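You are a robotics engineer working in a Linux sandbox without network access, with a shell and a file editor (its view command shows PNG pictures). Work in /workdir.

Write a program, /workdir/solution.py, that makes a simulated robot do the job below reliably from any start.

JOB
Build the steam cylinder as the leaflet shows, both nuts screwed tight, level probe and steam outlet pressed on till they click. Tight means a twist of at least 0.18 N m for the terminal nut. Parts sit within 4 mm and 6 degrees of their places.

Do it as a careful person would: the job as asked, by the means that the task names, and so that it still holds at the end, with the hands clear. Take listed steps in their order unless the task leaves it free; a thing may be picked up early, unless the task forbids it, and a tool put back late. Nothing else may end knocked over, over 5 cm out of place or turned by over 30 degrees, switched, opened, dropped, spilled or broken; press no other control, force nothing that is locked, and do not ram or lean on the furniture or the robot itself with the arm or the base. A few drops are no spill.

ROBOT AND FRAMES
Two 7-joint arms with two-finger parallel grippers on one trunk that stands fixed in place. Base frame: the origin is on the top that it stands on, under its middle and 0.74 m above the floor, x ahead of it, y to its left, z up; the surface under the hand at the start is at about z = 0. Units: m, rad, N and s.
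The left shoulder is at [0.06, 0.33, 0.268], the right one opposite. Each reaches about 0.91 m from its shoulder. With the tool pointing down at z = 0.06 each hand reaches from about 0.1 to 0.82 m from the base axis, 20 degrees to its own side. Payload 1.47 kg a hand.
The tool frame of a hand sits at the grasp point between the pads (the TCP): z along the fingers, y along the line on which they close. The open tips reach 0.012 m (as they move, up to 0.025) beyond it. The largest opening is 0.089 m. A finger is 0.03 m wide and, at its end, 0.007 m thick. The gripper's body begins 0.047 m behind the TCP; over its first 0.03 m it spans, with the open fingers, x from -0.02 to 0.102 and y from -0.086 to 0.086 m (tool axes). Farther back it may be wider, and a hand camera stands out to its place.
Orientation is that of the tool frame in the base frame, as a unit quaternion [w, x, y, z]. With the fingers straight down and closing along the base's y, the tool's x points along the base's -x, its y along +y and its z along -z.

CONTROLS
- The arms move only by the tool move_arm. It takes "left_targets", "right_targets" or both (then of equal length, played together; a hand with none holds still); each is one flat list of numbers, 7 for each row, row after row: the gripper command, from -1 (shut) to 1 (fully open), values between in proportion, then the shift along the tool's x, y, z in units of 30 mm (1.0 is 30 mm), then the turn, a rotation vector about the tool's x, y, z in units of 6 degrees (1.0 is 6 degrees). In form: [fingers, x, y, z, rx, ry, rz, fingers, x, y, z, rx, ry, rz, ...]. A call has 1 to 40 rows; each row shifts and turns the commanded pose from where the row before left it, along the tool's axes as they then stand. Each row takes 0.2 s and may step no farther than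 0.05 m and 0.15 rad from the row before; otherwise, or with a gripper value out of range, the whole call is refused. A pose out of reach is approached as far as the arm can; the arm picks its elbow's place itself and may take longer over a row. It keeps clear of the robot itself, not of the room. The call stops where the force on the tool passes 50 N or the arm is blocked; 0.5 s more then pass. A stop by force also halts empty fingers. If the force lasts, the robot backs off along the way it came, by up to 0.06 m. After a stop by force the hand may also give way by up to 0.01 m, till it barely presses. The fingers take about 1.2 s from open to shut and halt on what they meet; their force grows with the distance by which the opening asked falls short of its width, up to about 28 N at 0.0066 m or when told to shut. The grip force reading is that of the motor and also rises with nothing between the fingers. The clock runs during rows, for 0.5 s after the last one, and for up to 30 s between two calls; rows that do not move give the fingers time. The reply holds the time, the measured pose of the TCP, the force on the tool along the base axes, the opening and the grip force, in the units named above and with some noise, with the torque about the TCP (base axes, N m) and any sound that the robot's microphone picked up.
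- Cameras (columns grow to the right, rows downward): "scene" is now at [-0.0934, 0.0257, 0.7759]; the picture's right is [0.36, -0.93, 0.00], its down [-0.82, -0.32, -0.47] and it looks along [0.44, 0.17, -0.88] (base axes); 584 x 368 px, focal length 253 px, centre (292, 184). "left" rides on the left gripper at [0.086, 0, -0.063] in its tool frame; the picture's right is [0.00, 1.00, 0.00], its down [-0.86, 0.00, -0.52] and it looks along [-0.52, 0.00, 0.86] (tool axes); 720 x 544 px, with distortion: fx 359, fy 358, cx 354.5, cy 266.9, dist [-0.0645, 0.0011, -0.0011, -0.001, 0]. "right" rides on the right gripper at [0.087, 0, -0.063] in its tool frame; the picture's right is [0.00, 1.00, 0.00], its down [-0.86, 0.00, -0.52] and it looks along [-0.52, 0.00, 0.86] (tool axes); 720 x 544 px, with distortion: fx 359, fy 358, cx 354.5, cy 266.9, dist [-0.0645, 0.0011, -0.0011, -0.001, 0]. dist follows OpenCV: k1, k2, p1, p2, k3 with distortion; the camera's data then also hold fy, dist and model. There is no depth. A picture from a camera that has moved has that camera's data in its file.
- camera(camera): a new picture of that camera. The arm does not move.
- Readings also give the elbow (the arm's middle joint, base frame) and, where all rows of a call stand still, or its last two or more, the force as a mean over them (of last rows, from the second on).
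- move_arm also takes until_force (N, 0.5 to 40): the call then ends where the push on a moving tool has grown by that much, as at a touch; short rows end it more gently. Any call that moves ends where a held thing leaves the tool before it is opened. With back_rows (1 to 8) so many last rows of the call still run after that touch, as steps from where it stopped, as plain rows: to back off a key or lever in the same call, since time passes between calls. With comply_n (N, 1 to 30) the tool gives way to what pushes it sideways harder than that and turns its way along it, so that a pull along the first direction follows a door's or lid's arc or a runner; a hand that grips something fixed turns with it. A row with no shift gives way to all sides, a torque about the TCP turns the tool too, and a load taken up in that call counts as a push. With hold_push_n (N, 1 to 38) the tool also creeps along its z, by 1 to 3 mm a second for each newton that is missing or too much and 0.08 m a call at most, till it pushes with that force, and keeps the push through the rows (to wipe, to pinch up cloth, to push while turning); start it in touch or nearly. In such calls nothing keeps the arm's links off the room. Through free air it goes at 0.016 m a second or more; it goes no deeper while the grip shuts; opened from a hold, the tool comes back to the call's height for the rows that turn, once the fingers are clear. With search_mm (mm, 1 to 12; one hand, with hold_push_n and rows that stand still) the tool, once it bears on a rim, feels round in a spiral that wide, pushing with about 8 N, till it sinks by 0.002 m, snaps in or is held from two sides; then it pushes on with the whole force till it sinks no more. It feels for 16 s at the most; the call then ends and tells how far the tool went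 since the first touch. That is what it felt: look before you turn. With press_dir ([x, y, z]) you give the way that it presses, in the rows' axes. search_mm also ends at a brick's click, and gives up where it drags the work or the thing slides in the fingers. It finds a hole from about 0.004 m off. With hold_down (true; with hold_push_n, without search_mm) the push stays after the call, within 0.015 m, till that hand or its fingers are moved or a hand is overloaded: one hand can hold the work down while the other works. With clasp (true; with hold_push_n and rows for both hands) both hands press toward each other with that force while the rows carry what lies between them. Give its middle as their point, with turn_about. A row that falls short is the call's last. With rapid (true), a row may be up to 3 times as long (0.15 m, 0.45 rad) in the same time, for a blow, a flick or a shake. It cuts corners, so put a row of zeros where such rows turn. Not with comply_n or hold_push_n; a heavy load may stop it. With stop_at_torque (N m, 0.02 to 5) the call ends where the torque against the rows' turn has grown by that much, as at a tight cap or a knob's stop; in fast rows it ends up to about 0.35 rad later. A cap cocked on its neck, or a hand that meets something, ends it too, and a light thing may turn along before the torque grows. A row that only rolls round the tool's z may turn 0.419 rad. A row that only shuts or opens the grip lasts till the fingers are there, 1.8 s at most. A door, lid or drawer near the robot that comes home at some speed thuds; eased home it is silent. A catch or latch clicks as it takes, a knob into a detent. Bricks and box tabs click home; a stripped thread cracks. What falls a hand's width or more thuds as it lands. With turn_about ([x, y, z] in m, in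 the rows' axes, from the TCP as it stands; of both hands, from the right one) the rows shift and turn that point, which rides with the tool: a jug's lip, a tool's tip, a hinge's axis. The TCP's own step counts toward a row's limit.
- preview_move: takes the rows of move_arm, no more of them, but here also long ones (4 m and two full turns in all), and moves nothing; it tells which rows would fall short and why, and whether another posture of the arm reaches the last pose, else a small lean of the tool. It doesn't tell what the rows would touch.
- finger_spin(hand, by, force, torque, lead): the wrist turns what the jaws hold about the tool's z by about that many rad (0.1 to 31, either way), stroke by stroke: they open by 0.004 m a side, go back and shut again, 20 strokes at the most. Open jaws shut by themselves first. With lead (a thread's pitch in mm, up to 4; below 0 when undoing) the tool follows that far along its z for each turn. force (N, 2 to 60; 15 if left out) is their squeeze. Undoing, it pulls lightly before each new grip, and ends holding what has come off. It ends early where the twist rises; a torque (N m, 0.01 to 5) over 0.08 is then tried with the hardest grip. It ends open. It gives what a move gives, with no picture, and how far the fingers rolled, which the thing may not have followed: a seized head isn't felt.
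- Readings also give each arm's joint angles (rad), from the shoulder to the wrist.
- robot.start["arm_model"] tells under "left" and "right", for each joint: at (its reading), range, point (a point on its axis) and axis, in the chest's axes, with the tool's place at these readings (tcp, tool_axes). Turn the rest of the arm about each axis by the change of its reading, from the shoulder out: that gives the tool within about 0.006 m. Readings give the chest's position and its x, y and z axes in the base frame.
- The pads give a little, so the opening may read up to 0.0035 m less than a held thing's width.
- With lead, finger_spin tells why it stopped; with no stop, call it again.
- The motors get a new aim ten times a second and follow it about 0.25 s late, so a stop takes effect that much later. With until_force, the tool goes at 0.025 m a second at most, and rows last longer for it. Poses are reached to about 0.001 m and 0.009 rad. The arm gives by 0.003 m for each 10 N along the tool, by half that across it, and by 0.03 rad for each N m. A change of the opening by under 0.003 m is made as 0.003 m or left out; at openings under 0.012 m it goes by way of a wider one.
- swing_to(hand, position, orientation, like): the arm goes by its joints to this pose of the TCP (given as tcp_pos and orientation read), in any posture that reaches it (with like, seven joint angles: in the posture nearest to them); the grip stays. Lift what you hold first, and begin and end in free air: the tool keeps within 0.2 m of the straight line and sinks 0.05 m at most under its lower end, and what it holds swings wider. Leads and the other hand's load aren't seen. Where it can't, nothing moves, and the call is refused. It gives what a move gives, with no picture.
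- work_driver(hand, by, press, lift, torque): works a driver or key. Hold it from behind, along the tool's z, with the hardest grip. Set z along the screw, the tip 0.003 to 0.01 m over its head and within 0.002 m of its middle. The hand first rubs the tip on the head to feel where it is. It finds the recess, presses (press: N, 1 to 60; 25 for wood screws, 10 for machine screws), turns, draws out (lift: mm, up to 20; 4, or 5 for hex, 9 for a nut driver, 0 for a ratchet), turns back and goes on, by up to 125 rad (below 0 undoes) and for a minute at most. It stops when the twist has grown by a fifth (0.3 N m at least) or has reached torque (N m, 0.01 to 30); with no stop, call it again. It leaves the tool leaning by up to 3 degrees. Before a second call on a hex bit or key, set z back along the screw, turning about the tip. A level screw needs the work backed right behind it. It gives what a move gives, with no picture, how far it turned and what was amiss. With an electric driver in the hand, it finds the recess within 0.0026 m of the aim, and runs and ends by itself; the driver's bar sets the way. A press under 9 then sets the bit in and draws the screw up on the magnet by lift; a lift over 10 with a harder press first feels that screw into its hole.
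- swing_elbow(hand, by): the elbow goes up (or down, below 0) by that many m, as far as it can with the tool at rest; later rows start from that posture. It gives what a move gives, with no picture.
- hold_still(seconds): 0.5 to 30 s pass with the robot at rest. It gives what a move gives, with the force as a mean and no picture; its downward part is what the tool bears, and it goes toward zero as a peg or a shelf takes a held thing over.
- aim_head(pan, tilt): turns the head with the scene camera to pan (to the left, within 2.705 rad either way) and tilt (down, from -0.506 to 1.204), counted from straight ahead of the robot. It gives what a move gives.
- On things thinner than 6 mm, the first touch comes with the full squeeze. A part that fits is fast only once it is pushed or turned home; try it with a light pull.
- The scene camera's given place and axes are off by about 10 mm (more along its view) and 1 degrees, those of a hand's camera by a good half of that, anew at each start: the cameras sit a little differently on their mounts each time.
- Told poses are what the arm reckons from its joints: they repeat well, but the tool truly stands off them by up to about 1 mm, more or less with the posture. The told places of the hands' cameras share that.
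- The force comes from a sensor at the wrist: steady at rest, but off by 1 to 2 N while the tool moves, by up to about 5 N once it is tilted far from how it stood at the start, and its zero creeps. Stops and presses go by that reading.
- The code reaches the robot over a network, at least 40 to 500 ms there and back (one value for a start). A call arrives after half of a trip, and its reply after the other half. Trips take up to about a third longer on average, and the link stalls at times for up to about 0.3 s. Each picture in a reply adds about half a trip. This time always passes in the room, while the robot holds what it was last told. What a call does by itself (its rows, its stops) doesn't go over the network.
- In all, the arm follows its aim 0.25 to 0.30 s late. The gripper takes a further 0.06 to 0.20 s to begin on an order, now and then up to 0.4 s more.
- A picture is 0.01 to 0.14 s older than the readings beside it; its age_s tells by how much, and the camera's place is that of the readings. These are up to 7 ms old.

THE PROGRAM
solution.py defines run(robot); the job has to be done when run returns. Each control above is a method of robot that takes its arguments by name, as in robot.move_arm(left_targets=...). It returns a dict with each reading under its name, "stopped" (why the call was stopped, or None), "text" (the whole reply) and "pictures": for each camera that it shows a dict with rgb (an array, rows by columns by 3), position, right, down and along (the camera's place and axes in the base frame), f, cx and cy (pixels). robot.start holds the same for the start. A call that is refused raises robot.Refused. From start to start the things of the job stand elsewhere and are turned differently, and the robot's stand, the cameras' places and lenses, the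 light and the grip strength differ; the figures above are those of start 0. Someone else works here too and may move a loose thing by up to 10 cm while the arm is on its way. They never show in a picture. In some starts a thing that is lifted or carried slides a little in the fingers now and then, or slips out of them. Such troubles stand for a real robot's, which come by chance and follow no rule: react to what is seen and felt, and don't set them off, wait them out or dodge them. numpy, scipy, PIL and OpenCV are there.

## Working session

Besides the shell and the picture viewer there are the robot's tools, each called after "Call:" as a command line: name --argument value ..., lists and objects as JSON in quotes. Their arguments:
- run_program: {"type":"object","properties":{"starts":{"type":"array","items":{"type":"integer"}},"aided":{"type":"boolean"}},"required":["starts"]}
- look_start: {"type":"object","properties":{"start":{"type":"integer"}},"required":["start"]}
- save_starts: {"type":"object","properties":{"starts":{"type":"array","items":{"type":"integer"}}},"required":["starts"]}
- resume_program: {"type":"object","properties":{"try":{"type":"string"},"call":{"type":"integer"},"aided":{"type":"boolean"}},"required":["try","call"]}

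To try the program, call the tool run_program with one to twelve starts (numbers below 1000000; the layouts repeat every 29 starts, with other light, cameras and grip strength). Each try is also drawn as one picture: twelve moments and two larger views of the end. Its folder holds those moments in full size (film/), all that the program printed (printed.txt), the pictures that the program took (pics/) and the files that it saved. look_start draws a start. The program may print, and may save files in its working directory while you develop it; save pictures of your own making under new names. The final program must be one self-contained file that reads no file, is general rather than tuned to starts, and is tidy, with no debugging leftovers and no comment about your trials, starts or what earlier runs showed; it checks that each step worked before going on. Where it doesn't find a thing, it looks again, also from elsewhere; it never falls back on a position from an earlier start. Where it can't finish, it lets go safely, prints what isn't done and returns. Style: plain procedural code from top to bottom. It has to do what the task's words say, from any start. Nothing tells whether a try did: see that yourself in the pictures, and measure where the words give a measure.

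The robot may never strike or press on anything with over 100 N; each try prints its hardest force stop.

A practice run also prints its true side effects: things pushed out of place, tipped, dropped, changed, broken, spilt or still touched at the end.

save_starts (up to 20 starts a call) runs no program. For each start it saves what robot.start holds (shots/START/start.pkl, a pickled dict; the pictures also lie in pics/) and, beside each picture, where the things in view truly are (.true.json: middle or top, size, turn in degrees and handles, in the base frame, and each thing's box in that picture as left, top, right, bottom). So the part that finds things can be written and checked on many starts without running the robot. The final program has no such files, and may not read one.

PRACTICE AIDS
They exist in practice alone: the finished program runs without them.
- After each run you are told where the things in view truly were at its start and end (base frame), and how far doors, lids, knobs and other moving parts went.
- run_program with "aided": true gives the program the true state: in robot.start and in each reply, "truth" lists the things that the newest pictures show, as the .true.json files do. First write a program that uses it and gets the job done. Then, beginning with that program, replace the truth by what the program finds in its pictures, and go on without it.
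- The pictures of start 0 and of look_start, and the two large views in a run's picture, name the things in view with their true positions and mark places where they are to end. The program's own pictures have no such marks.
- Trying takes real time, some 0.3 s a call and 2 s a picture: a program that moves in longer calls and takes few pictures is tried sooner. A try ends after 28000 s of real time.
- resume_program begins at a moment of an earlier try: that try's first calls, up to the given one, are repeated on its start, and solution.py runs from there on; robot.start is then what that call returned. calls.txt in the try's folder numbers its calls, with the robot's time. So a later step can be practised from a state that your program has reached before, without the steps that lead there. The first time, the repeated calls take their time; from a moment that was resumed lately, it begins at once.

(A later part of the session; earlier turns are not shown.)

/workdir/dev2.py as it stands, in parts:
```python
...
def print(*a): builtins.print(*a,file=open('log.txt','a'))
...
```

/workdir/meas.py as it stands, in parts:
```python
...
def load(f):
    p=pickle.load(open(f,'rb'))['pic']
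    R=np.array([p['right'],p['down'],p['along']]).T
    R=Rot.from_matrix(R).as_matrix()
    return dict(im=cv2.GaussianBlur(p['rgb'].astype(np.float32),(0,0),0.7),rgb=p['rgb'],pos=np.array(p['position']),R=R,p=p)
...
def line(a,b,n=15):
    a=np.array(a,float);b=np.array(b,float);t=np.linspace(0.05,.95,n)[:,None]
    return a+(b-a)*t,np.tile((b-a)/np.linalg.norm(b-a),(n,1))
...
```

```bash
cd /workdir && ls runs/013_start0 runs/013_start0/film; head -c 1500 runs/013_start0/calls.txt
```

```text
runs/013_start0:
calls.txt
film
film.png
log.txt
p0.pkl
p1.pkl
p2.pkl
p3.pkl
p4.pkl
p5.pkl
pics
printed.txt
solution.py

runs/013_start0/film:
00_251s.png
01_296s.png
02_296s.png
03_350s.png
04_350s.png
05_412s.png
06_412s.png
07_434s.png
08_434s.png
09_458s.png
10_458s.png
11_471s.png
1 2.3 s move_arm
2 4.3 s move_arm
3 5.6 s move_arm
4 6.6 s move_arm
5 7.6 s move_arm
6 8.6 s move_arm
7 9.6 s move_arm
8 11.3 s move_arm
9 13.2 s move_arm
10 15.9 s move_arm
11 16.2 s camera
12 17.9 s move_arm
13 18.9 s move_arm
14 19.9 s move_arm
15 20.9 s move_arm
16 21.9 s move_arm
17 22.2 s camera
18 25.0 s move_arm
19 25.2 s camera
20 26.8 s move_arm
21 28.4 s move_arm
22 28.7 s camera
23 30.9 s move_arm
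24 32.3 s move_arm
25 33.5 s move_arm
26 35.1 s move_arm
27 37.3 s move_arm
28 38.9 s move_arm
29 41.1 s move_arm
30 41.4 s camera
31 43.1 s move_arm
32 44.1 s move_arm
33 45.2 s move_arm
34 46.2 s move_arm
35 47.2 s move_arm
36 47.4 s camera
37 50.5 s move_arm
38 50.8 s camera
39 52.3 s move_arm
40 53.8 s move_arm
41 54.1 s camera
42 56.6 s move_arm
43 58.0 s move_arm
44 59.0 s move_arm
45 60.0 s move_arm
46 61.0 s move_arm
47 62.0 s move_arm
48 63.8 s move_arm
49 65.8 s move_arm
50 67.4 s move_arm
51 69.2 s move_arm
52 69.5 s camera
53 71.3 s move_arm
54 72.3 s move_arm
55 73.3 s move_arm
56 74.3 s move_arm
57 75.3 s move_arm
58 75.6 s camera
59 78.6 s move_arm
60 78.9 s camera
61 80.2 s move_arm
62 81.6 s move_arm
63 81.9 s camera
64 84.8 s move_arm
65 88.1 s move_arm
66 90.7 s move_arm
67 92.7 s move_arm
68 94.3 s move_arm
69 95.6 s move_arm
70 98.4 s move_arm
71 100.6 s move_arm
72 103.6 s move_arm
73 105.0 s move_arm
74 106.2 s move_arm
75 107.7 s move_arm
76 109.0 s move_arm
77 110.6 s move_arm
78 112.6 s move_arm
79 116.0 s move_arm
80 117.8 s move_arm
81 118.8 s
```

View /workdir/runs/013_start0/film.png

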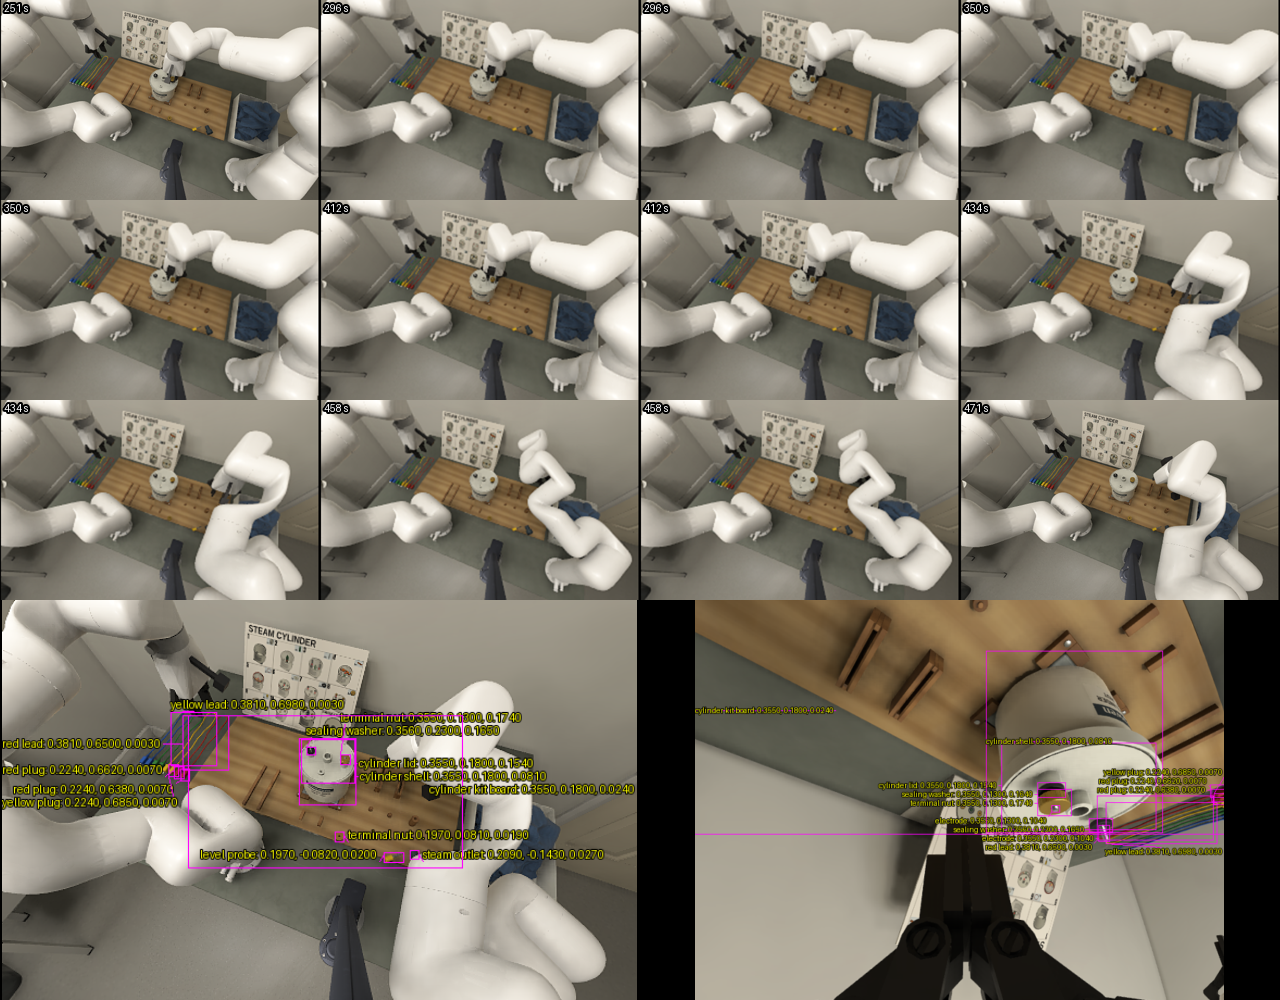

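```bash
cd /workdir && cat runs/013_start0/printed.txt | tail -20; cat runs/012_start0/log.txt | tail -20; cat runs/012_start0/solution.py
```

```text
 295.8 spin r p [355.2, 130.3, 198.9] F [-0.2, -0.2, 0.3] T [0.03, -0.04, 0.01] w 0.0385 0.1 fingers rolled: 12.601 | strokes: 5
{'stopped': None, 'time_s': 295.8, 'head pan, tilt': [0.367, 1.082], 'fingers rolled': 12.601, 'strokes': 5, 'pictures': {}}
    TRUE terminal nut [0.197, 0.081, 0.019] yaw -178.0 tilt 0 [0.012, 0.026]
    TRUE terminal nut [0.355, 0.13, 0.178] yaw -134.0 tilt 0 [0.171, 0.185]
 350.1 spin r p [355.4, 129.4, 197.3] F [-0.5, -0.2, 0.3] T [0.02, -0.1, 0.0] w 0.0385 0.1 fingers rolled: 12.601 | strokes: 6
{'stopped': None, 'time_s': 350.1, 'head pan, tilt': [0.367, 1.082], 'fingers rolled': 12.601, 'strokes': 6, 'pictures': {}}
    TRUE terminal nut [0.197, 0.081, 0.019] yaw -178.0 tilt 0 [0.012, 0.026]
    TRUE terminal nut [0.356, 0.129, 0.176] yaw -139.0 tilt 0 [0.169, 0.183]
 411.9 spin r p [354.3, 130.3, 195.3] F [-0.1, 0.0, 0.4] T [-0.02, -0.03, -0.01] w 0.0385 0.1 fingers rolled: 11.746 | strokes: 7 | stopped: the twist at the wrist rose to the torque asked for
{'stopped': 'the twist at the wrist rose to the torque asked for', 'time_s': 411.9, 'head pan, tilt': [0.367, 1.082], 'fingers rolled': 11.746, 'strokes': 7, 'pictures': {}}
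    TRUE terminal nut [0.197, 0.081, 0.019] yaw -178.0 tilt 0 [0.012, 0.026]
    TRUE terminal nut [0.356, 0.13, 0.174] yaw -134.0 tilt 0 [0.167, 0.181]
 424.8 spin r p [354.8, 130.5, 195.2] F [-0.2, 0.0, 0.4] T [-0.01, -0.05, 0.0] w 0.0385 0.0 fingers rolled: 0.017 | strokes: 2 | stopped: the twist at the wrist rose to the torque asked for
{'stopped': 'the twist at the wrist rose to the torque asked for', 'time_s': 424.8, 'head pan, tilt': [0.367, 1.082], 'fingers rolled': 0.017, 'strokes': 2, 'pictures': {}}
    TRUE terminal nut [0.197, 0.081, 0.019] yaw -178.0 tilt 0 [0.012, 0.026]
    TRUE terminal nut [0.355, 0.13, 0.174] yaw -135.0 tilt 0 [0.167, 0.181]
import sys; sys.path.insert(0,'/workdir')
from dev2 import *
def run(robot):
    S['robot']=robot; robot.start.update(robot.hold_still(seconds=.5))
    init(robot); L='left';R='right'
    sx,sy=.355,.18
    for k in range(4):
        S['r']=robot.finger_spin(hand=R,by=12.6,force=15,torque=.25,lead=1.0); say(R,'spin'); print({k:v for k,v in S['r'].items() if not k.startswith(('left','right','text','truth','chest'))}); truth('nut',cam=R); snap(R,'n%d'%k)
```

```bash
mkdir -p /workdir/src && cd /workdir && cat > src/a_head.py <<'EOF'
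"""Builds the steam cylinder from its kit, in the order of the leaflet.

Lengths are in metres and poses are 4 x 4 matrices in the base frame. Every part is
described by a few tubes and boxes; these serve both to measure its pose from the
edges in the hand cameras' pictures and to keep the grippers clear of it.
"""
import cv2
import numpy as np
from scipy.ndimage import map_coordinates
from scipy.spatial.transform import Rotation

HANDS = ("left", "right")
UP = np.array([0.0, 0.0, 1.0])
FULL_OPENING = 0.0889

ROBOT = {}    # the robot, its arm model and its newest readings
AIM = {}      # commanded pose of each hand
OPENING = {}  # commanded opening of each hand


class Trouble(Exception):
    """A step did not go as planned."""


# ---------------------------------------------------------------- poses

def shift(x=0.0, y=0.0, z=0.0):
    pose = np.eye(4)
    pose[:3, 3] = x, y, z
    return pose


def turn(vector):
    pose = np.eye(4)
    pose[:3, :3] = cv2.Rodrigues(np.array(vector, float))[0]
    return pose


def about_z(degrees):
    return turn([0, 0, np.radians(degrees)])


def about_y(degrees):
    return turn([0, np.radians(degrees), 0])


def turn_vector(matrix):
    return Rotation.from_matrix(matrix[:3, :3]).as_rotvec()


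def inverse(pose):
    return np.linalg.inv(pose)


def apply(pose, points):
    return np.asarray(points) @ pose[:3, :3].T + pose[:3, 3]


def unit(vectors):
    return vectors / np.maximum(np.linalg.norm(vectors, axis=-1, keepdims=True), 1e-12)


def heading(vector):
    return np.degrees(np.arctan2(vector[1], vector[0]))


def tilt(pose):
    return np.degrees(np.arccos(np.clip(pose[2, 2], -1, 1)))


def wrapped(degrees, period=360):
    return (degrees + period / 2) % period - period / 2


def hand_pose(point, yaw, lean=0.0):
    """Fingers down at point, the camera looking towards yaw; lean swings the fingers that way."""
    return shift(*point) @ about_z(yaw) @ about_y(180 - lean)

EOF
cat > src/b_motion.py <<'EOF'

# ---------------------------------------------------------------- arms

def call(control, **arguments):
    reply = getattr(ROBOT["robot"], control)(**arguments)
    ROBOT["now"].update(reply)
    return reply


def reading(hand, name):
    return ROBOT["now"][hand + "_" + name]


def tool_pose(hand):
    w, x, y, z = reading(hand, "orientation")
    pose = shift(*reading(hand, "tcp_pos"))
    pose[:3, :3] = Rotation.from_quat([x, y, z, w]).as_matrix()
    return pose


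def arm_chain(hand, joints):
    """Tool pose, joint axes and points on them for these joint angles."""
    model = ROBOT["arms"][hand]
    pose = shift(*ROBOT["now"]["chest position"])
    axes, points = [], []
    for axis, point, change in zip(model["axis"], model["point"], joints - model["at"]):
        axes.append(pose[:3, :3] @ axis)
        points.append(apply(pose, point))
        step = turn(axis * change)
        step[:3, 3] = point - step[:3, :3] @ point
        pose = pose @ step
    tool = shift(*model["tcp"])
    tool[:3, :3] = model["tool_axes"].T
    return pose @ tool, np.array(axes), np.array(points)


def posture(hand, goal):
    """Joint angles that reach goal with the elbow up, or None."""
    model = ROBOT["arms"][hand]
    low, high = model["range"][:, 0] + 0.12, model["range"][:, 1] - 0.12
    outward = apply(goal, [0, 0, -0.2]) - model["point"][0]
    joints = np.array([np.radians(heading(outward)) * model["axis"][0][2], 0, 0, 1.3, 0, 1.3, 0])
    weights = np.array([1, 1, 0.15, 1, 1, 1, 1.0])
    for round_ in range(40):
        tool, axes, points = arm_chain(hand, joints)
        error = np.r_[goal[:3, 3] - tool[:3, 3], 0.3 * turn_vector(goal @ inverse(tool))]
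        if round_ == 0:
            joints[6] = error[3:] @ axes[6] / 0.3
            continue
        if round_ > 8 and np.linalg.norm(error) < 3e-4:
            return joints
        jacobian = np.vstack([np.cross(axes, tool[:3, 3] - points).T, 0.3 * axes.T]) * weights
        step = weights * (jacobian.T @ np.linalg.solve(jacobian @ jacobian.T + 2e-5 * np.eye(6), error))
        joints = joints + step * min(1, 0.4 / max(abs(step).max(), 1e-9))
        if round_ <= 8:
            joints[6] = wrapped(joints[6], 2 * np.pi)
            joints[:6] = np.clip(joints, low, high)[:6]
        else:
            joints = np.clip(joints, low, high)
            weights[(joints == low) | (joints == high)] = 0.01
    return None


def rows_between(hand, start, goal, step):
    travel = goal[:3, 3] - start[:3, 3]
    spin = turn_vector(inverse(start) @ goal)
    count = max(1, np.ceil(np.linalg.norm(travel) / step), np.ceil(np.linalg.norm(spin) / 0.13))
    count = int(min(count, 40))
    fingers = np.clip(2 * OPENING[hand] / FULL_OPENING - 1, -1, 1)
    rows = []
    for k in range(count):
        axes = (start @ turn(spin * k / count))[:3, :3]
        rows += [fingers, *(axes.T @ travel / count / 0.03), *(spin / count / np.radians(6))]
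    return [float(value) for value in rows]


def reachable(hand, goal):
    rows = rows_between(hand, AIM[hand], goal, 0.04)
    return "every row is in reach" in ROBOT["robot"].preview_move(**{hand + "_targets": rows})["text"]


def move(hand, goal, step=0.03, **options):
    """Moves in a straight line. With options, a stop is left for the caller to judge."""
    start = AIM[hand]
    reply = call("move_arm", **{hand + "_targets": rows_between(hand, start, goal, step)}, **options)
    reached = tool_pose(hand)
    short = "out of reach" in reply["text"]
    if reply["stopped"] and "until_force" in options and not short:
        way = unit(goal[:3, 3] - start[:3, 3])
        AIM[hand] = shift(*(way * (way @ (reached[:3, 3] - goal[:3, 3])))) @ goal
    elif reply["stopped"] or short or "hold_push_n" in options:
        AIM[hand] = reached
    else:
        AIM[hand] = goal
    if short or (reply["stopped"] and not options):
        raise Trouble("the %s hand was stopped: %s" % (hand, reply["stopped"] or "out of reach"))
    return reply


def rise(hand, height, step=0.03, **options):
    return move(hand, shift(z=height) @ AIM[hand], step, **options)


def settle(hand, goal):
    """Moves to goal and trims away what the joints' friction leaves."""
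    move(hand, goal, 0.015)
    for _ in range(3):
        error = goal[:3, 3] - tool_pose(hand)[:3, 3]
        if np.linalg.norm(error[:2]) < 0.0003:
            break
        move(hand, shift(*(0.7 * error)) @ AIM[hand])


def jaws(hand, opening):
    OPENING[hand] = opening
    move(hand, AIM[hand])
    return reading(hand, "gripper_width")


def swing(hand, goal):
    """Goes by the joints to goal, through free air. False if the arm cannot take that pose."""
    joints = posture(hand, goal)
    if joints is None:
        return False
    x, y, z, w = Rotation.from_matrix(goal[:3, :3]).as_quat().tolist()
    try:
        reply = call("swing_to", hand=hand, position=goal[:3, 3].tolist(), orientation=[w, x, y, z],
                     like=joints.tolist())
    except ROBOT["robot"].Refused:
        return False
    AIM[hand] = tool_pose(hand) if reply["stopped"] else goal
    if reply["stopped"]:
        raise Trouble("the %s hand was stopped: %s" % (hand, reply["stopped"]))
    return True


def connect(robot):
    ROBOT.update(robot=robot, now=dict(robot.start), arms={})
    for hand in HANDS:
        ROBOT["arms"][hand] = {key: np.array(value, float) for key, value in robot.start["arm_model"][hand].items()}
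        AIM[hand] = tool_pose(hand)
        OPENING[hand] = reading(hand, "gripper_width")

EOF
cat > devk.py <<'EOF'
# dev helpers on top of the solution's motion layer
import pickle, builtins, time
def log(*a): builtins.print(*a,file=open('log.txt','a'))
def r1(v,k=1000): return np.round(np.array(v)*k,1).tolist()
def say(h,tag):
    r=ROBOT['now']; p=tool_pose(h)
    t=[l for l in r['text'].split('\n') if not l.startswith(('left_','right_','chest','head','time_s','left joints','right joints'))]
    log('%6.1f'%r['time_s'],tag,h[0],'p',r1(p[:3,3]),'e',r1(p[:3,3]-AIM[h][:3,3]),'q',np.round(np.degrees(r[h+'_joint angles'])).astype(int).tolist(),'F',r[h+'_wrist_force'],'w',r[h+'_gripper_width'],' | '.join(t).replace('the force on the tool changed by as much as was asked; the commanded pose now lies on the row\'s line, as far along as the tool got','TOUCH'))
def truth(*names,cam='scene',save=None):
    r=ROBOT['robot'].camera(camera=cam); out=[]
    if save: pickle.dump(dict(pic=r['pictures'][cam],tool=tool_pose(cam) if cam!='scene' else None,w=ROBOT['now'].get(cam+'_gripper_width'),truth=r.get('truth')),open(save+'.pkl','wb'))
    for t in r['truth']:
        if any(n in t['name'] for n in names): log('    TRUE',t['name'],t['centre'],'yaw',t['yaw'],'tilt',t['tilt'],t['foot_top_z']); out.append(t)
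    return out
def resume(robot):
    if 'arm_model' not in robot.start: robot.start['arm_model']=pickle.load(open('/workdir/shots/0/start.pkl','rb'))['arm_model']
    robot.start.update(robot.hold_still(seconds=.5)); connect(robot)
    for h in HANDS:
        if reading(h,'grasp_force')>8: OPENING[h]=0
EOF
cat > t_ik.py <<'EOF'
exec(open('src/a_head.py').read()); exec(open('src/b_motion.py').read())
import pickle,time
class R: start=pickle.load(open('shots/0/start.pkl','rb'))
connect(R)
def t(h,p,yaw,lean=0):
    t0=time.time(); q=posture(h,hand_pose(p,yaw,lean)); print(h,p,yaw,lean,None if q is None else np.degrees(q).round().astype(int).tolist(),'%.0f ms'%(1000*(time.time()-t0)))
print(hand_pose([0,0,0],0).round(2)[:3,:3], hand_pose([0,0,0],0,30).round(2)[:3,2])
for y in (0,30,40,60,90,180,-90): t('right',[.376,-.108,.3],y)
for y in (0,-30,-40,90,180): t('left',[.341,.192,.3],y)
for sy in (.08,.23):
  for y in (-20,0,20,40,60): t('right',[.46,sy-.35,.04],y,-68); t('right',[.46,sy-.35,.04],y,22)
for l in (0,-20,-30,-40): t('right',[.177,-.273,.04],0,l)
t('left',[.177,-.273,.04],0);t('left',[.177,-.273,.04],180)
t('right',[.355,.28,.2],0);t('right',[.355,.28,.36],0);t('right',[.355,.28,.36],180)
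EOF
python3 t_ik.py
```

```text
[[-1.  0.  0.]
 [ 0.  1.  0.]
 [-0.  0. -1.]] [ 0.5   0.   -0.87]
right [0.376, -0.108, 0.3] 0 0 [35, -18, 0, 123, 0, 75, -145] 3 ms
right [0.376, -0.108, 0.3] 30 0 [35, -18, 0, 123, 0, 75, -175] 2 ms
right [0.376, -0.108, 0.3] 40 0 [35, -18, 0, 123, 0, 75, 175] 2 ms
right [0.376, -0.108, 0.3] 60 0 [35, -18, 0, 123, 0, 75, 155] 2 ms
right [0.376, -0.108, 0.3] 90 0 [35, -18, 0, 123, 0, 75, 125] 2 ms
right [0.376, -0.108, 0.3] 180 0 [35, -18, 0, 123, 0, 75, 35] 2 ms
right [0.376, -0.108, 0.3] -90 0 [35, -18, 0, 123, 0, 75, -55] 2 ms
left [0.341, 0.192, 0.3] 0 0 [26, -33, 0, 135, 0, 78, -154] 2 ms
left [0.341, 0.192, 0.3] -30 0 [26, -33, 0, 135, 0, 78, 176] 2 ms
left [0.341, 0.192, 0.3] -40 0 [26, -33, 0, 135, 0, 78, 166] 2 ms
left [0.341, 0.192, 0.3] 90 0 [26, -33, 0, 135, 0, 78, -64] 2 ms
left [0.341, 0.192, 0.3] 180 0 [26, -33, 0, 135, 0, 78, 26] 2 ms
right [0.46, -0.26999999999999996, 0.04] -20 -68 [-2, 59, 0, 73, 18, 114, -166] 2 ms
right [0.46, -0.26999999999999996, 0.04] -20 22 [3, 6, 1, 150, -71, 9, -87] 2 ms
right [0.46, -0.26999999999999996, 0.04] 0 -68 [5, 63, 0, 65, 6, 120, -175] 2 ms
right [0.46, -0.26999999999999996, 0.04] 0 22 [43, 9, -21, 156, 50, -7, 151] 5 ms
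right [0.46, -0.26999999999999996, 0.04] 20 -68 [13, 63, 0, 66, -7, 119, 174] 2 ms
right [0.46, -0.26999999999999996, 0.04] 20 22 [-37, 10, 31, 155, -50, -6, -155] 5 ms
right [0.46, -0.26999999999999996, 0.04] 40 -68 [21, 58, 0, 75, -19, 112, 165] 2 ms
right [0.46, -0.26999999999999996, 0.04] 40 22 [13, 6, -1, 150, 69, 11, 86] 2 ms
right [0.46, -0.26999999999999996, 0.04] 60 -68 [27, 51, 0, 89, -31, 102, 160] 2 ms
right [0.46, -0.26999999999999996, 0.04] 60 22 [7, 7, -1, 148, 57, 21, 73] 2 ms
right [0.46, -0.11999999999999997, 0.04] -20 -68 [11, 61, 0, 70, 31, 111, -156] 2 ms
right [0.46, -0.11999999999999997, 0.04] -20 22 [29, 13, 0, 140, -54, 21, -81] 2 ms
right [0.46, -0.11999999999999997, 0.04] 0 -68 [17, 73, 0, 48, 20, 125, -162] 2 ms
right [0.46, -0.11999999999999997, 0.04] 0 22 [24, 12, 0, 143, -62, 10, -96] 2 ms
right [0.46, -0.11999999999999997, 0.04] 20 -68 None 9 ms
right [0.46, -0.11999999999999997, 0.04] 20 22 [35, 12, -13, 148, -37, -3, -140] 2 ms
right [0.46, -0.11999999999999997, 0.04] 40 -68 None 9 ms
right [0.46, -0.11999999999999997, 0.04] 40 22 [33, 13, 2, 145, 60, 2, 116] 2 ms
right [0.46, -0.11999999999999997, 0.04] 60 -68 [40, 70, 0, 53, -22, 122, 160] 2 ms
right [0.46, -0.11999999999999997, 0.04] 60 22 [30, 12, 0, 142, 60, 12, 92] 2 ms
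right [0.177, -0.273, 0.04] 0 0 None 9 ms
right [0.177, -0.273, 0.04] 0 -20 None 9 ms
right [0.177, -0.273, 0.04] 0 -30 [15, -18, 0, 172, 9, 56, -172] 2 ms
right [0.177, -0.273, 0.04] 0 -40 [13, -6, 0, 164, 9, 62, -174] 2 ms
left [0.177, -0.273, 0.04] 0 0 [79, 41, 0, 91, 0, 48, -101] 2 ms
left [0.177, -0.273, 0.04] 180 0 [79, 41, 0, 91, 0, 48, 79] 2 ms
right [0.355, 0.28, 0.2] 0 0 [64, 47, 0, 52, 0, 80, -116] 2 ms
right [0.355, 0.28, 0.36] 0 0 None 9 ms
right [0.355, 0.28, 0.36] 180 0 None 9 ms
```

```bash
cd /workdir && python3 - <<'EOF'
s=open('src/b_motion.py').read()
a=s.index('def posture'); b=s.index('def rows_between')
s=s[:a]+'''def posture(hand, goal):
    """Joint angles that reach goal with the elbow up and well inside the limits, or None."""
    model = ROBOT["arms"][hand]
    outward = apply(goal, [0, 0, -0.2]) - model["point"][0]
    joints = np.array([np.radians(heading(outward)) * model["axis"][0][2], 0.2, 0, 1.6, 0, 1.3, 0])
    moving = [0, 1, 3, 4, 5, 6]
    for count in range(25):
        tool, axes, points = arm_chain(hand, joints)
        error = np.r_[goal[:3, 3] - tool[:3, 3], 0.3 * turn_vector(goal @ inverse(tool))]
        if count == 0:
            joints[6] = error[3:] @ axes[6] / 0.3
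        elif np.linalg.norm(error) < 3e-4:
            joints = wrapped(joints, 2 * np.pi)
            inside = (joints > model["range"][:, 0] + 0.08) & (joints < model["range"][:, 1] - 0.08)
            return joints if inside.all() and joints[3] > 0.6 and joints[5] > 0.25 else None
        else:
            jacobian = np.vstack([np.cross(axes, tool[:3, 3] - points).T, 0.3 * axes.T])[:, moving]
            step = np.linalg.solve(jacobian.T @ jacobian + 2e-5 * np.eye(6), jacobian.T @ error)
            joints[moving] += step * min(1, 0.5 / max(abs(step).max(), 1e-9))
    return None


'''+s[b:]
open('src/b_motion.py','w').write(s)
EOF
cat > t_ik.py <<'EOF'
exec(open('src/a_head.py').read()); exec(open('src/b_motion.py').read())
import pickle,time
class R: start=pickle.load(open('shots/0/start.pkl','rb'))
connect(R)
def t(h,p,yaw,lean=0):
    t0=time.time(); q=posture(h,hand_pose(p,yaw,lean)); print(h,np.round(p,3),yaw,lean,None if q is None else np.degrees(q).round().astype(int).tolist())
for sy in (.08,.23):
  for x in (.40,):
    for y in (-30,45,60,75,90): t('right',[x,sy-.35,.04],y,-68); t('right',[x,sy-.35,.04],y,22)
EOF
python3 t_ik.py
cat > solution.py <<'EOF'
for f in ('src/a_head.py','src/b_motion.py','devk.py'): exec(open('/workdir/'+f).read())
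def go(h,p,yaw,lean=0,tag='swing'):
    ok=swing(h,hand_pose(p,yaw,lean)); say(h,tag+' %s'%ok)
    if not ok: raise Trouble('no')
def run(robot):
    resume(robot); R='right'; sx,sy=.355,.18
    rise(R,.08); say(R,'up')
    c=np.array([.197,-.082,.02]); a=np.array([np.cos(np.radians(137)),np.sin(np.radians(137)),0])
    OPENING[R]=.035; cap=c+.017*a
    go(R,cap+[0,0,.25],137); move(R,hand_pose(cap+[0,0,.08],137)); truth('probe',cam=R,save='p0'); settle(R,hand_pose(cap+[0,0,.0185],137)); jaws(R,0); say(R,'grip'); truth('probe',cam=R,save='p1'); rise(R,.15)
    W=np.array([.40,sy-.35,.02]); yaw=70; d=np.array([np.cos(np.radians(yaw)),np.sin(np.radians(yaw)),0])
    go(R,W+[0,0,.15],yaw); rise(R,-.12); rise(R,-.03,.004,until_force=4); say(R,'set'); jaws(R,.035); rise(R,.15); truth('probe',cam=R,save='p2')
    P=hand_pose(W,yaw,-68); K=W-.002*d; K[2]=.013
    P[:3,3]=K+.015*P[:3,0]-.025*P[:3,2]
    go(R,P[:3,3]+[0,0,.15],yaw,-68); rise(R,-.11); truth('probe',cam=R,save='p3'); settle(R,P); say(R,'at'); jaws(R,0); say(R,'grip'); t=truth('probe',cam=R,save='p4'); 
    pin=W-.045*d; held=apply(inverse(P),pin); log('pin in tool',r1(held))
    rise(R,.25)
    Q=hand_pose([0,0,0],0,22); Q[:3,3]=np.array([sx-.048,sy,.175])-apply(Q,held)
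    go(R,Q[:3,3]+[0,0,.06],0,22); settle(R,Q); say(R,'over'); truth('probe','lid',cam=R,save='p5')
EOF
```

```text
right [ 0.4  -0.27  0.04] -30 -68 [-6, 46, 0, 99, 22, 101, -166]
right [ 0.4  -0.27  0.04] -30 22 None
right [ 0.4  -0.27  0.04] 45 -68 [24, 47, 0, 96, -19, 103, 168]
right [ 0.4  -0.27  0.04] 45 22 None
right [ 0.4  -0.27  0.04] 60 -68 [30, 43, 0, 104, -28, 97, 164]
right [ 0.4  -0.27  0.04] 60 22 [9, -2, 0, 159, 63, 19, 69]
right [ 0.4  -0.27  0.04] 75 -68 [35, 38, 0, 114, -36, 90, 162]
right [ 0.4  -0.27  0.04] 75 22 [5, -1, 0, 156, 52, 26, 62]
right [ 0.4  -0.27  0.04] 90 -68 [40, 33, 0, 123, -46, 84, 162]
right [ 0.4  -0.27  0.04] 90 22 [2, 1, 0, 153, 43, 33, 54]
right [ 0.4  -0.12  0.04] -30 -68 [10, 46, 0, 99, 36, 96, -158]
right [ 0.4  -0.12  0.04] -30 22 [36, 7, 0, 147, -51, 26, -67]
right [ 0.4  -0.12  0.04] 45 -68 None
right [ 0.4  -0.12  0.04] 45 22 None
right [ 0.4  -0.12  0.04] 60 -68 [43, 58, 0, 75, -17, 113, 166]
right [ 0.4  -0.12  0.04] 60 22 None
right [ 0.4  -0.12  0.04] 75 -68 [48, 53, 0, 85, -26, 106, 162]
right [ 0.4  -0.12  0.04] 75 22 [32, 5, 0, 150, 62, 17, 78]
right [ 0.4  -0.12  0.04] 90 -68 [53, 47, 0, 96, -34, 98, 159]
right [ 0.4  -0.12  0.04] 90 22 [28, 6, 0, 148, 53, 24, 69]
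```

Call:
resume_program --try "012_start0" --call 187 --aided true

```text
start 0: the program crashed; ended at 457 s after 23 calls; force stops 1, the hardest at 58 N; side effects: none; picture: runs/014_start0/film.png
truly, at the start (base frame, m): tall strainer middle [0.457, -0.158, 0.066], turned 125.0 degrees; electrode middle [0.43, 0.018, 0.092], turned -90.0 degrees; electrode middle [0.43, -0.047, 0.092], turned -90.0 degrees; spacer bar middle [0.225, 0.18, 0.027], turned -90.0 degrees; rim gasket middle [0.27, 0.37, 0.025], turned -90.0 degrees; cylinder lid middle [0.44, 0.37, 0.024], turned -90.0 degrees; sealing washer middle [0.32, 0.02, 0.024], turned -90.0 degrees; sealing washer middle [0.32, -0.04, 0.024], turned -90.0 degrees; terminal nut middle [0.197, 0.081, 0.019], turned -178.0 degrees; terminal nut middle [0.278, -0.028, 0.019], turned -131.0 degrees; level probe middle [0.197, -0.082, 0.02], turned 41.0 degrees; steam outlet middle [0.209, -0.143, 0.027], turned 124.0 degrees; cylinder shell middle [0.355, 0.18, 0.081], turned -90.0 degrees; cylinder kit board middle [0.355, 0.18, 0.024], turned -90.0 degrees; blue work t-shirt middle [0.358, -0.358, 0.048], its own corners (two of the hem, then the upper outer ends) [[0.349, -0.265, 0.009], [0.377, -0.369, 0.006], [0.228, -0.278, 0.016], [0.417, -0.289, 0.005]], the middle of its top edge [0.325, -0.467, 0.009], 12% lying open; cylinder leaflet middle [0.642, 0.385, 0.133], turned -90.0 degrees
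truly, at the end (base frame, m): cylinder lid middle [0.355, 0.18, 0.154], turned -91.0 degrees; sealing washer middle [0.356, 0.23, 0.165], turned -91.0 degrees; terminal nut middle [0.197, 0.081, 0.019], turned -178.0 degrees; terminal nut middle [0.355, 0.13, 0.174], turned -135.0 degrees; level probe middle [0.394, -0.186, 0.02], turned -20.0 degrees; steam outlet middle [0.209, -0.143, 0.027], turned 124.0 degrees; blue work t-shirt middle [0.358, -0.358, 0.047], its own corners (two of the hem, then the upper outer ends) [[0.349, -0.265, 0.009], [0.377, -0.369, 0.006], [0.228, -0.278, 0.016], [0.417, -0.289, 0.005]], the middle of its top edge [0.325, -0.467, 0.009], 12% lying open; white laundry tote middle [0.335, -0.366, 0.038], turned -180.0 degrees; red plug middle [0.224, 0.638, 0.007], turned -90.0 degrees; cylinder kit board middle [0.355, 0.18, 0.024], turned -90.0 degrees; cylinder shell middle [0.355, 0.18, 0.081], turned -91.0 degrees; red lead middle [0.381, 0.65, 0.003]; red plug middle [0.224, 0.662, 0.007], turned -90.0 degrees; yellow plug middle [0.224, 0.685, 0.007], turned -90.0 degrees; yellow lead middle [0.381, 0.698, 0.003]; yellow plug middle [0.224, 0.709, 0.007], turned -90.0 degrees
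Traceback (most recent call last):
  File "solution.py", line 15, in run
    go(R,P[:3,3]+[0,0,.15],yaw,-68); rise(R,-.11); truth('probe',cam=R,save='p3'); settle(R,P); say(R,'at'); jaws(R,0); say(R,'grip'); t=truth('probe',cam=R,save='p4');
                                                                                   ~~~~~~^^^^^
  File "<string>", line 106, in settle
  File "<string>", line 91, in move
<run_path>.Trouble: the right hand was stopped: stopped in row 1 (right hand): the force on the tool passed its limit at 58 N (the readings are from after the stop); the commanded pose is now the measured one
```

```bash
cd /workdir && cat runs/014_start0/log.txt; cat mont.py; python3 mont.py runs/014_start0 v/a.png 2 0.8 p0 p1 p2 p3
```

```text
 428.3 up r p [354.6, 130.7, 275.0] e [-0.5, 0.2, -0.1] q [79, 15, -25, 92, 6, 75, 55] F [-0.5, 0.0, 0.2] w 0.0385 
 430.4 swing True r p [184.3, -69.9, 270.2] e [-0.3, 0.5, 0.2] q [61, -38, 2, 143, 1, 75, 106] F [0.0, 0.2, 0.5] w 0.0385 
    TRUE level probe [0.197, -0.082, 0.02] yaw 47.0 tilt 91 [0.01, 0.03]
 439.2 grip r p [184.5, -70.9, 38.4] e [-0.1, -0.4, 0.0] q [60, -10, 5, 166, 2, 24, 106] F [-0.5, -0.2, 0.5] w 0.0155 
    TRUE level probe [0.197, -0.083, 0.02] yaw 47.0 tilt 90 [0.011, 0.029]
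 443.2 swing True r p [400.2, -170.4, 169.9] e [0.2, -0.4, -0.1] q [25, -14, 1, 142, 0, 52, 135] F [-0.2, 0.3, 0.4] w 0.0155 
 446.6 set r p [400.4, -170.0, 38.7] e [0.4, -0.0, 0.0] q [24, 5, 1, 149, 0, 27, 135] F [-0.1, 0.0, 0.9] w 0.0155 stopped in row 5 (right hand): TOUCH
    TRUE level probe [0.394, -0.186, 0.02] yaw -20.0 tilt 90 [0.01, 0.029]
 452.5 swing True r p [404.7, -154.9, 185.7] e [-0.6, 0.5, -0.6] q [45, 36, -1, 89, -27, 118, 156] F [-1.6, -1.0, -1.2] w 0.0356 
    TRUE level probe [0.394, -0.186, 0.02] yaw -20.0 tilt 90 [0.01, 0.029]
import cv2, pickle, numpy as np, sys
def mont(files,out,cols=2,scale=1.0,crop=None,flip=True):
    ims=[]
    for f in files:
        if isinstance(f,str):
            im=pickle.load(open(f,'rb'))['pic']['rgb'][:,:,::-1] if f.endswith('pkl') else cv2.imread(f)
        else: im=f
        if crop: im=im[crop[1]:crop[3],crop[0]:crop[2]]
        if flip: im=im[::-1,::-1]
        im=cv2.resize(np.ascontiguousarray(im),None,fx=scale,fy=scale,interpolation=cv2.INTER_CUBIC if scale>1 else cv2.INTER_AREA)
        if isinstance(f,str): cv2.putText(im,f.split('/')[-1][:-4],(5,18),0,0.55,(0,255,255),1)
        ims.append(im)
    H=max(i.shape[0] for i in ims); W=max(i.shape[1] for i in ims)
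    ims=[cv2.copyMakeBorder(i,0,H-i.shape[0],0,W-i.shape[1],cv2.BORDER_CONSTANT) for i in ims]
    while len(ims)%cols: ims.append(np.zeros_like(ims[0]))
    cv2.imwrite(out,np.vstack([np.hstack(ims[i:i+cols]) for i in range(0,len(ims),cols)]))
if __name__=='__main__':
    d,out,cols,scale=sys.argv[1:5]
    mont([d+'/'+n+('' if '.' in n else '.pkl') for n in sys.argv[5:]],out,int(cols),float(scale))
```

View /workdir/runs/014_start0/film.png

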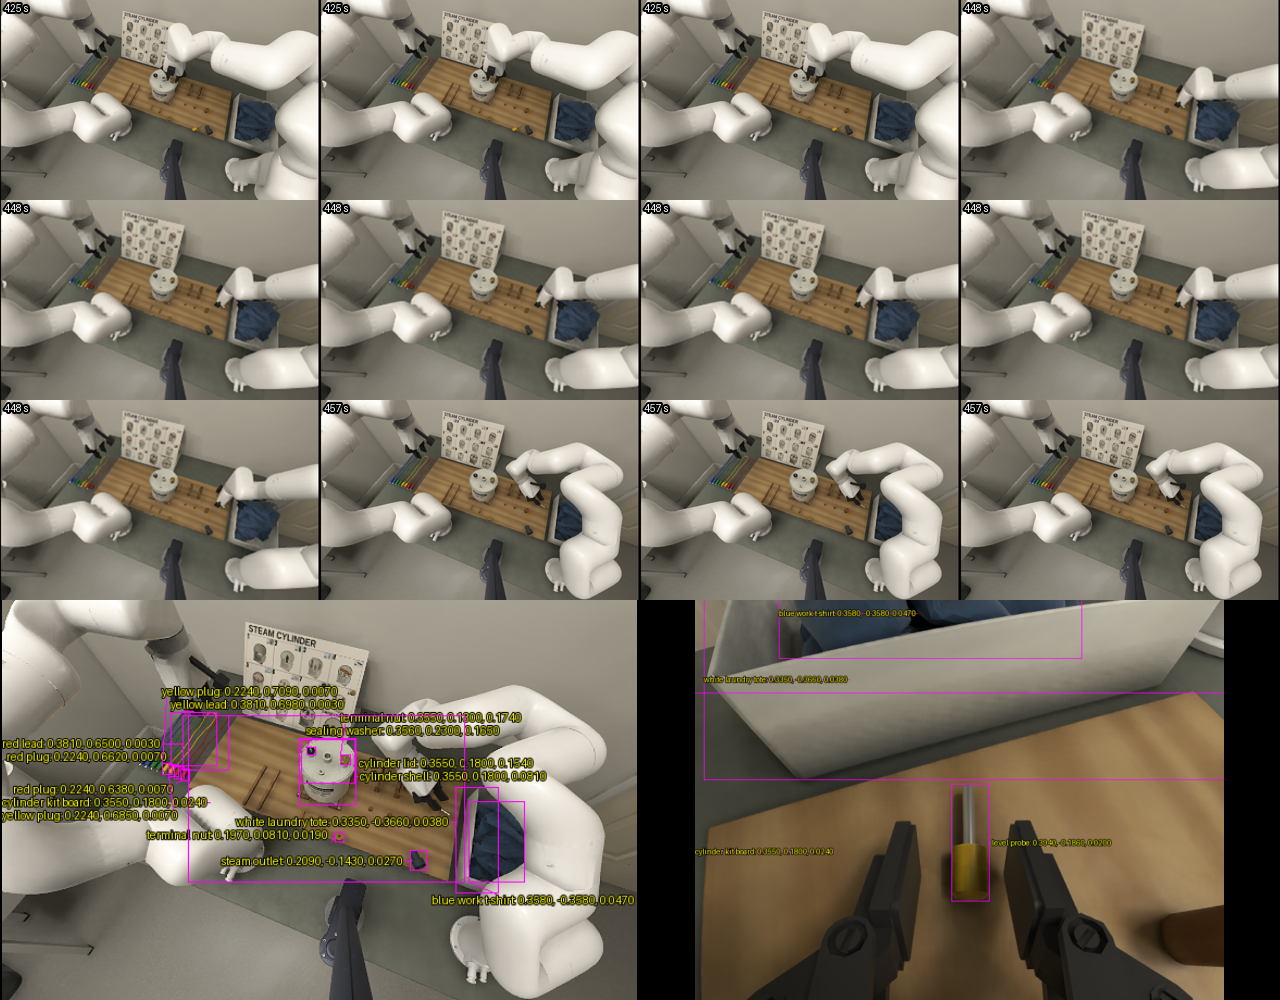

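```bash
cd /workdir && sed -i 's/W=np.array(\[.40,sy-.35,.02\]); yaw=70/W=np.array([.46,sy-.37,.02]); yaw=48/' solution.py && cat >> solution.py <<'EOF'
    rise(R,-.04,.004,until_force=4); say(R,'in'); truth('probe',cam=R,save='p6')
    jaws(R,.03); say(R,'open'); truth('probe',cam=R,save='p7'); rise(R,.08); t=truth('probe',cam=R,save='p8')
EOF
```

```text
(no output)
```

Call:
resume_program --try "012_start0" --call 187 --aided true

```text
start 0: the program ran to its end; ended at 478 s after 35 calls; force stops 0; side effects: none; picture: runs/015_start0/film.png
truly, at the start (base frame, m): tall strainer middle [0.457, -0.158, 0.066], turned 125.0 degrees; electrode middle [0.43, 0.018, 0.092], turned -90.0 degrees; electrode middle [0.43, -0.047, 0.092], turned -90.0 degrees; spacer bar middle [0.225, 0.18, 0.027], turned -90.0 degrees; rim gasket middle [0.27, 0.37, 0.025], turned -90.0 degrees; cylinder lid middle [0.44, 0.37, 0.024], turned -90.0 degrees; sealing washer middle [0.32, 0.02, 0.024], turned -90.0 degrees; sealing washer middle [0.32, -0.04, 0.024], turned -90.0 degrees; terminal nut middle [0.197, 0.081, 0.019], turned -178.0 degrees; terminal nut middle [0.278, -0.028, 0.019], turned -131.0 degrees; level probe middle [0.197, -0.082, 0.02], turned 41.0 degrees; steam outlet middle [0.209, -0.143, 0.027], turned 124.0 degrees; cylinder shell middle [0.355, 0.18, 0.081], turned -90.0 degrees; cylinder kit board middle [0.355, 0.18, 0.024], turned -90.0 degrees; blue work t-shirt middle [0.358, -0.358, 0.048], its own corners (two of the hem, then the upper outer ends) [[0.349, -0.265, 0.009], [0.377, -0.369, 0.006], [0.228, -0.278, 0.016], [0.417, -0.289, 0.005]], the middle of its top edge [0.325, -0.467, 0.009], 12% lying open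; cylinder leaflet middle [0.642, 0.385, 0.133], turned -90.0 degrees
truly, at the end (base frame, m): electrode middle [0.355, 0.23, 0.104], turned -90.0 degrees; electrode middle [0.355, 0.13, 0.104], turned -91.0 degrees; cylinder lid middle [0.355, 0.18, 0.154], turned -90.0 degrees; sealing washer middle [0.356, 0.23, 0.165], turned -90.0 degrees; sealing washer middle [0.355, 0.13, 0.164], turned -90.0 degrees; terminal nut middle [0.197, 0.081, 0.019], turned -178.0 degrees; terminal nut middle [0.355, 0.13, 0.174], turned -134.0 degrees; level probe middle [0.307, 0.18, 0.173], turned -169.0 degrees; steam outlet middle [0.209, -0.143, 0.027], turned 124.0 degrees; cylinder shell middle [0.355, 0.18, 0.081], turned -90.0 degrees; cylinder kit board middle [0.355, 0.18, 0.024], turned -90.0 degrees; red plug middle [0.224, 0.638, 0.007], turned -90.0 degrees; red lead middle [0.381, 0.65, 0.003]; red plug middle [0.224, 0.662, 0.007], turned -90.0 degrees; yellow plug middle [0.224, 0.685, 0.007], turned -90.0 degrees; yellow lead middle [0.381, 0.698, 0.003]
```

```bash
cd /workdir && cat runs/015_start0/log.txt; tail -3 runs/015_start0/calls.txt; python3 mont.py runs/015_start0 v/a.png 3 0.6 p1 p3 p4 p5 p6 p8
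```

```text
 428.2 up r p [354.5, 130.5, 275.1] e [-0.6, 0.0, 0.0] q [79, 15, -25, 92, 6, 75, 55] F [0.0, 0.2, 0.0] w 0.0385 
 430.3 swing True r p [184.4, -70.3, 270.2] e [-0.2, 0.1, 0.2] q [61, -38, 3, 143, 1, 75, 106] F [0.0, 0.2, 1.0] w 0.0385 
    TRUE level probe [0.197, -0.082, 0.02] yaw 47.0 tilt 91 [0.01, 0.03]
 436.0 grip r p [184.4, -70.9, 39.3] e [-0.2, -0.5, 0.8] q [59, -10, 6, 166, 2, 24, 106] F [-0.3, 0.1, 0.2] w 0.0155 
    TRUE level probe [0.197, -0.083, 0.02] yaw 46.0 tilt 90 [0.011, 0.029]
 440.2 swing True r p [460.4, -190.7, 170.2] e [0.4, -0.7, 0.2] q [26, -5, -7, 132, -1, 52, 152] F [-0.4, -0.1, 0.2] w 0.0155 
 443.5 set r p [460.1, -189.7, 39.3] e [0.1, 0.3, 0.0] q [20, 12, -1, 138, 0, 30, 151] F [0.1, 0.1, 1.1] w 0.0155 stopped in row 5 (right hand): TOUCH
    TRUE level probe [0.449, -0.203, 0.02] yaw -42.0 tilt 90 [0.01, 0.029]
 449.8 swing True r p [470.5, -178.3, 186.4] e [0.1, 0.1, 0.1] q [33, 54, -3, 57, -20, 133, 157] F [-0.9, -1.1, -1.4] w 0.0356 
    TRUE level probe [0.449, -0.203, 0.02] yaw -42.0 tilt 90 [0.01, 0.029]
 454.2 at r p [470.6, -178.4, 36.5] e [0.5, 0.1, 0.2] q [33, 68, -4, 57, -16, 120, 162] F [-1.5, -1.2, -1.4] w 0.0356 
 456.0 grip r p [470.6, -178.4, 36.5] e [0.5, 0.1, 0.2] q [33, 68, -4, 57, -16, 120, 162] F [-1.4, -1.0, -1.4] w 0.0155 
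    TRUE level probe [0.448, -0.203, 0.02] yaw -42.0 tilt 90 [0.01, 0.029]
pin in tool [7.6, 0.0, 62.2]
 465.6 swing True r p [290.5, 180.1, 295.5] e [-0.2, 0.1, -0.1] q [73, 10, 1, 97, -23, 68, -99] F [-0.3, 0.4, 1.0] w 0.0155 
 470.2 over r p [290.9, 180.3, 235.7] e [0.5, 0.2, -0.1] q [72, 12, 1, 104, -25, 59, -95] F [-0.3, 0.1, 1.0] w 0.0155 
    TRUE cylinder lid [0.355, 0.18, 0.154] yaw -91.0 tilt 0 [0.142, 0.166]
    TRUE level probe [0.308, 0.179, 0.203] yaw -169.0 tilt 0 [0.174, 0.231]
 473.6 in r p [290.0, 180.5, 204.2] e [-0.4, 0.4, 0.0] q [71, 14, 2, 107, -26, 55, -93] F [-0.3, 0.6, 1.1] w 0.0155 stopped in row 11 (right hand): TOUCH
    TRUE level probe [0.307, 0.18, 0.171] yaw -169.0 tilt 0 [0.143, 0.199]
 475.4 open r p [290.0, 180.5, 204.4] e [-0.4, 0.4, 0.2] q [71, 14, 2, 107, -26, 55, -93] F [-0.4, 0.2, 1.0] w 0.0295 
    TRUE level probe [0.307, 0.18, 0.173] yaw -169.0 tilt 0 [0.145, 0.201]
    TRUE level probe [0.307, 0.18, 0.173] yaw -169.0 tilt 0 [0.145, 0.201]
220 475.6 s camera
221 477.2 s move_arm
222 477.4 s camera
```

View /workdir/v/a.png

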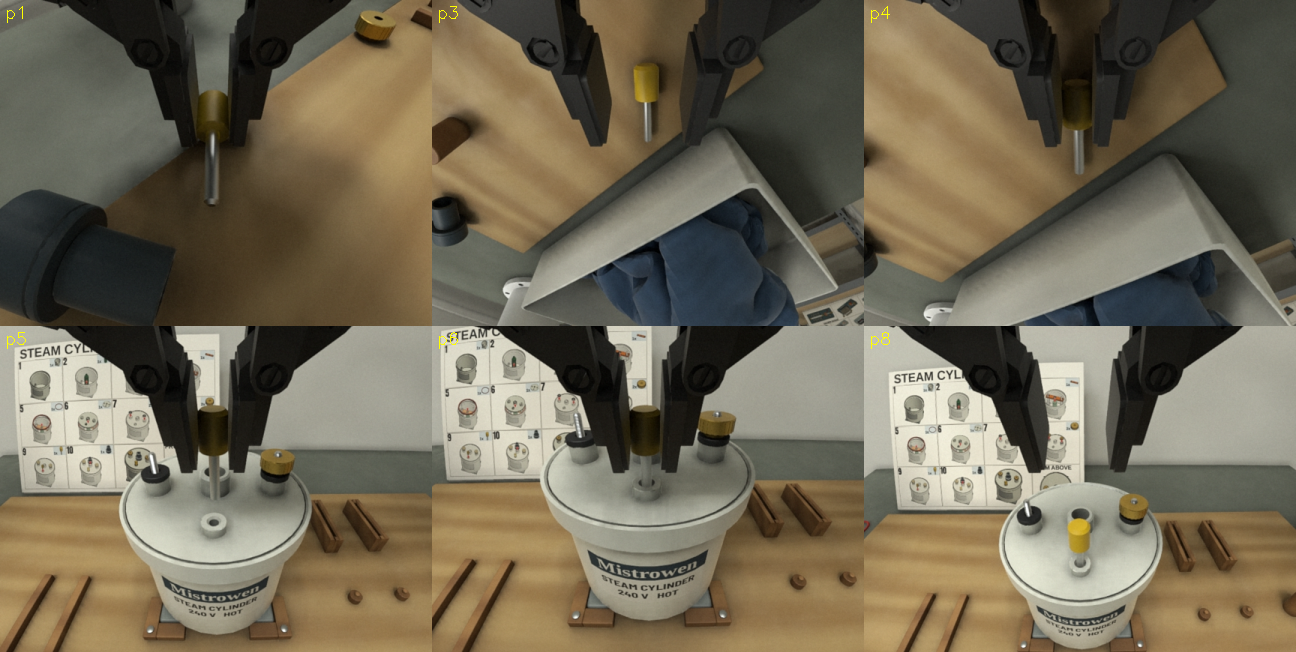

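```bash
cd /workdir && cat > solution.py <<'EOF'
for f in ('src/a_head.py','src/b_motion.py','devk.py'): exec(open('/workdir/'+f).read())
def go(h,p,yaw,lean=0,tag='swing'):
    ok=swing(h,hand_pose(p,yaw,lean)); say(h,tag+' %s'%ok)
    if not ok: raise Trouble('no')
def press(R,p,name):
    go(R,p+[0,0,.07],0); jaws(R,0); move(R,hand_pose(p+[0,0,.03],0)); rise(R,-.03,.003,until_force=2); say(R,'touch'); truth(name,cam=R,save=name+'_t')
    for k in range(14):
        r=rise(R,-.003,.001,until_force=40); say(R,'push')
        if r['stopped'] or reading(R,'wrist_force')[2]>38: break
    truth(name,cam=R); rise(R,.06); jaws(R,.05); truth(name,cam=R,save=name+'_in')
def run(robot):
    resume(robot); R='right'; sx,sy=.355,.18
    press(R,np.array([sx-.048,sy,.201]),'probe')
    c=np.array([.209,-.143,.027]); OPENING[R]=.05
    go(R,c+[0,0,.25],214); move(R,hand_pose(c+[0,0,.08],214)); truth('outlet',cam=R,save='p0'); settle(R,hand_pose(c+[0,0,.014],214)); jaws(R,0); say(R,'grip'); truth('outlet',cam=R,save='p1'); rise(R,.15)
    W=np.array([.46,sy-.37,.027]); yaw=48; d=np.array([np.cos(np.radians(yaw)),np.sin(np.radians(yaw)),0])
    go(R,W+[0,0,.15],yaw+180); rise(R,-.12); rise(R,-.03,.004,until_force=4); say(R,'set'); jaws(R,.05); rise(R,.15); truth('outlet',cam=R,save='p2')
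    part=shift(*W)@about_z(yaw)@about_y(101)@shift(z=-.023)
    P=hand_pose(W,yaw,-68); K=W+.014*d; K[2]=.015
    P[:3,3]=K+.015*P[:3,0]-.025*P[:3,2]
    go(R,P[:3,3]+[0,0,.15],yaw,-68); rise(R,-.11); truth('outlet',cam=R,save='p3'); settle(R,P); say(R,'at'); jaws(R,0); say(R,'grip'); t=truth('outlet',cam=R,save='p4'); 
    held=inverse(P)@part
    rise(R,.25)
    Q=shift(sx,sy,.175)@inverse(held); log(Q.round(3))
    swing(R,shift(z=.06)@Q); settle(R,Q); say(R,'over'); truth('outlet','lid',cam=R,save='p5')
    rise(R,-.04,.004,until_force=4); say(R,'in'); truth('outlet',cam=R,save='p6')
    jaws(R,.04); say(R,'open'); truth('outlet',cam=R,save='p7'); rise(R,.08); t=truth('outlet',cam=R,save='p8')
    press(R,np.array([sx,sy,t[0]['foot_top_z'][1]]),'outlet')
EOF
```

```text
(no output)
```

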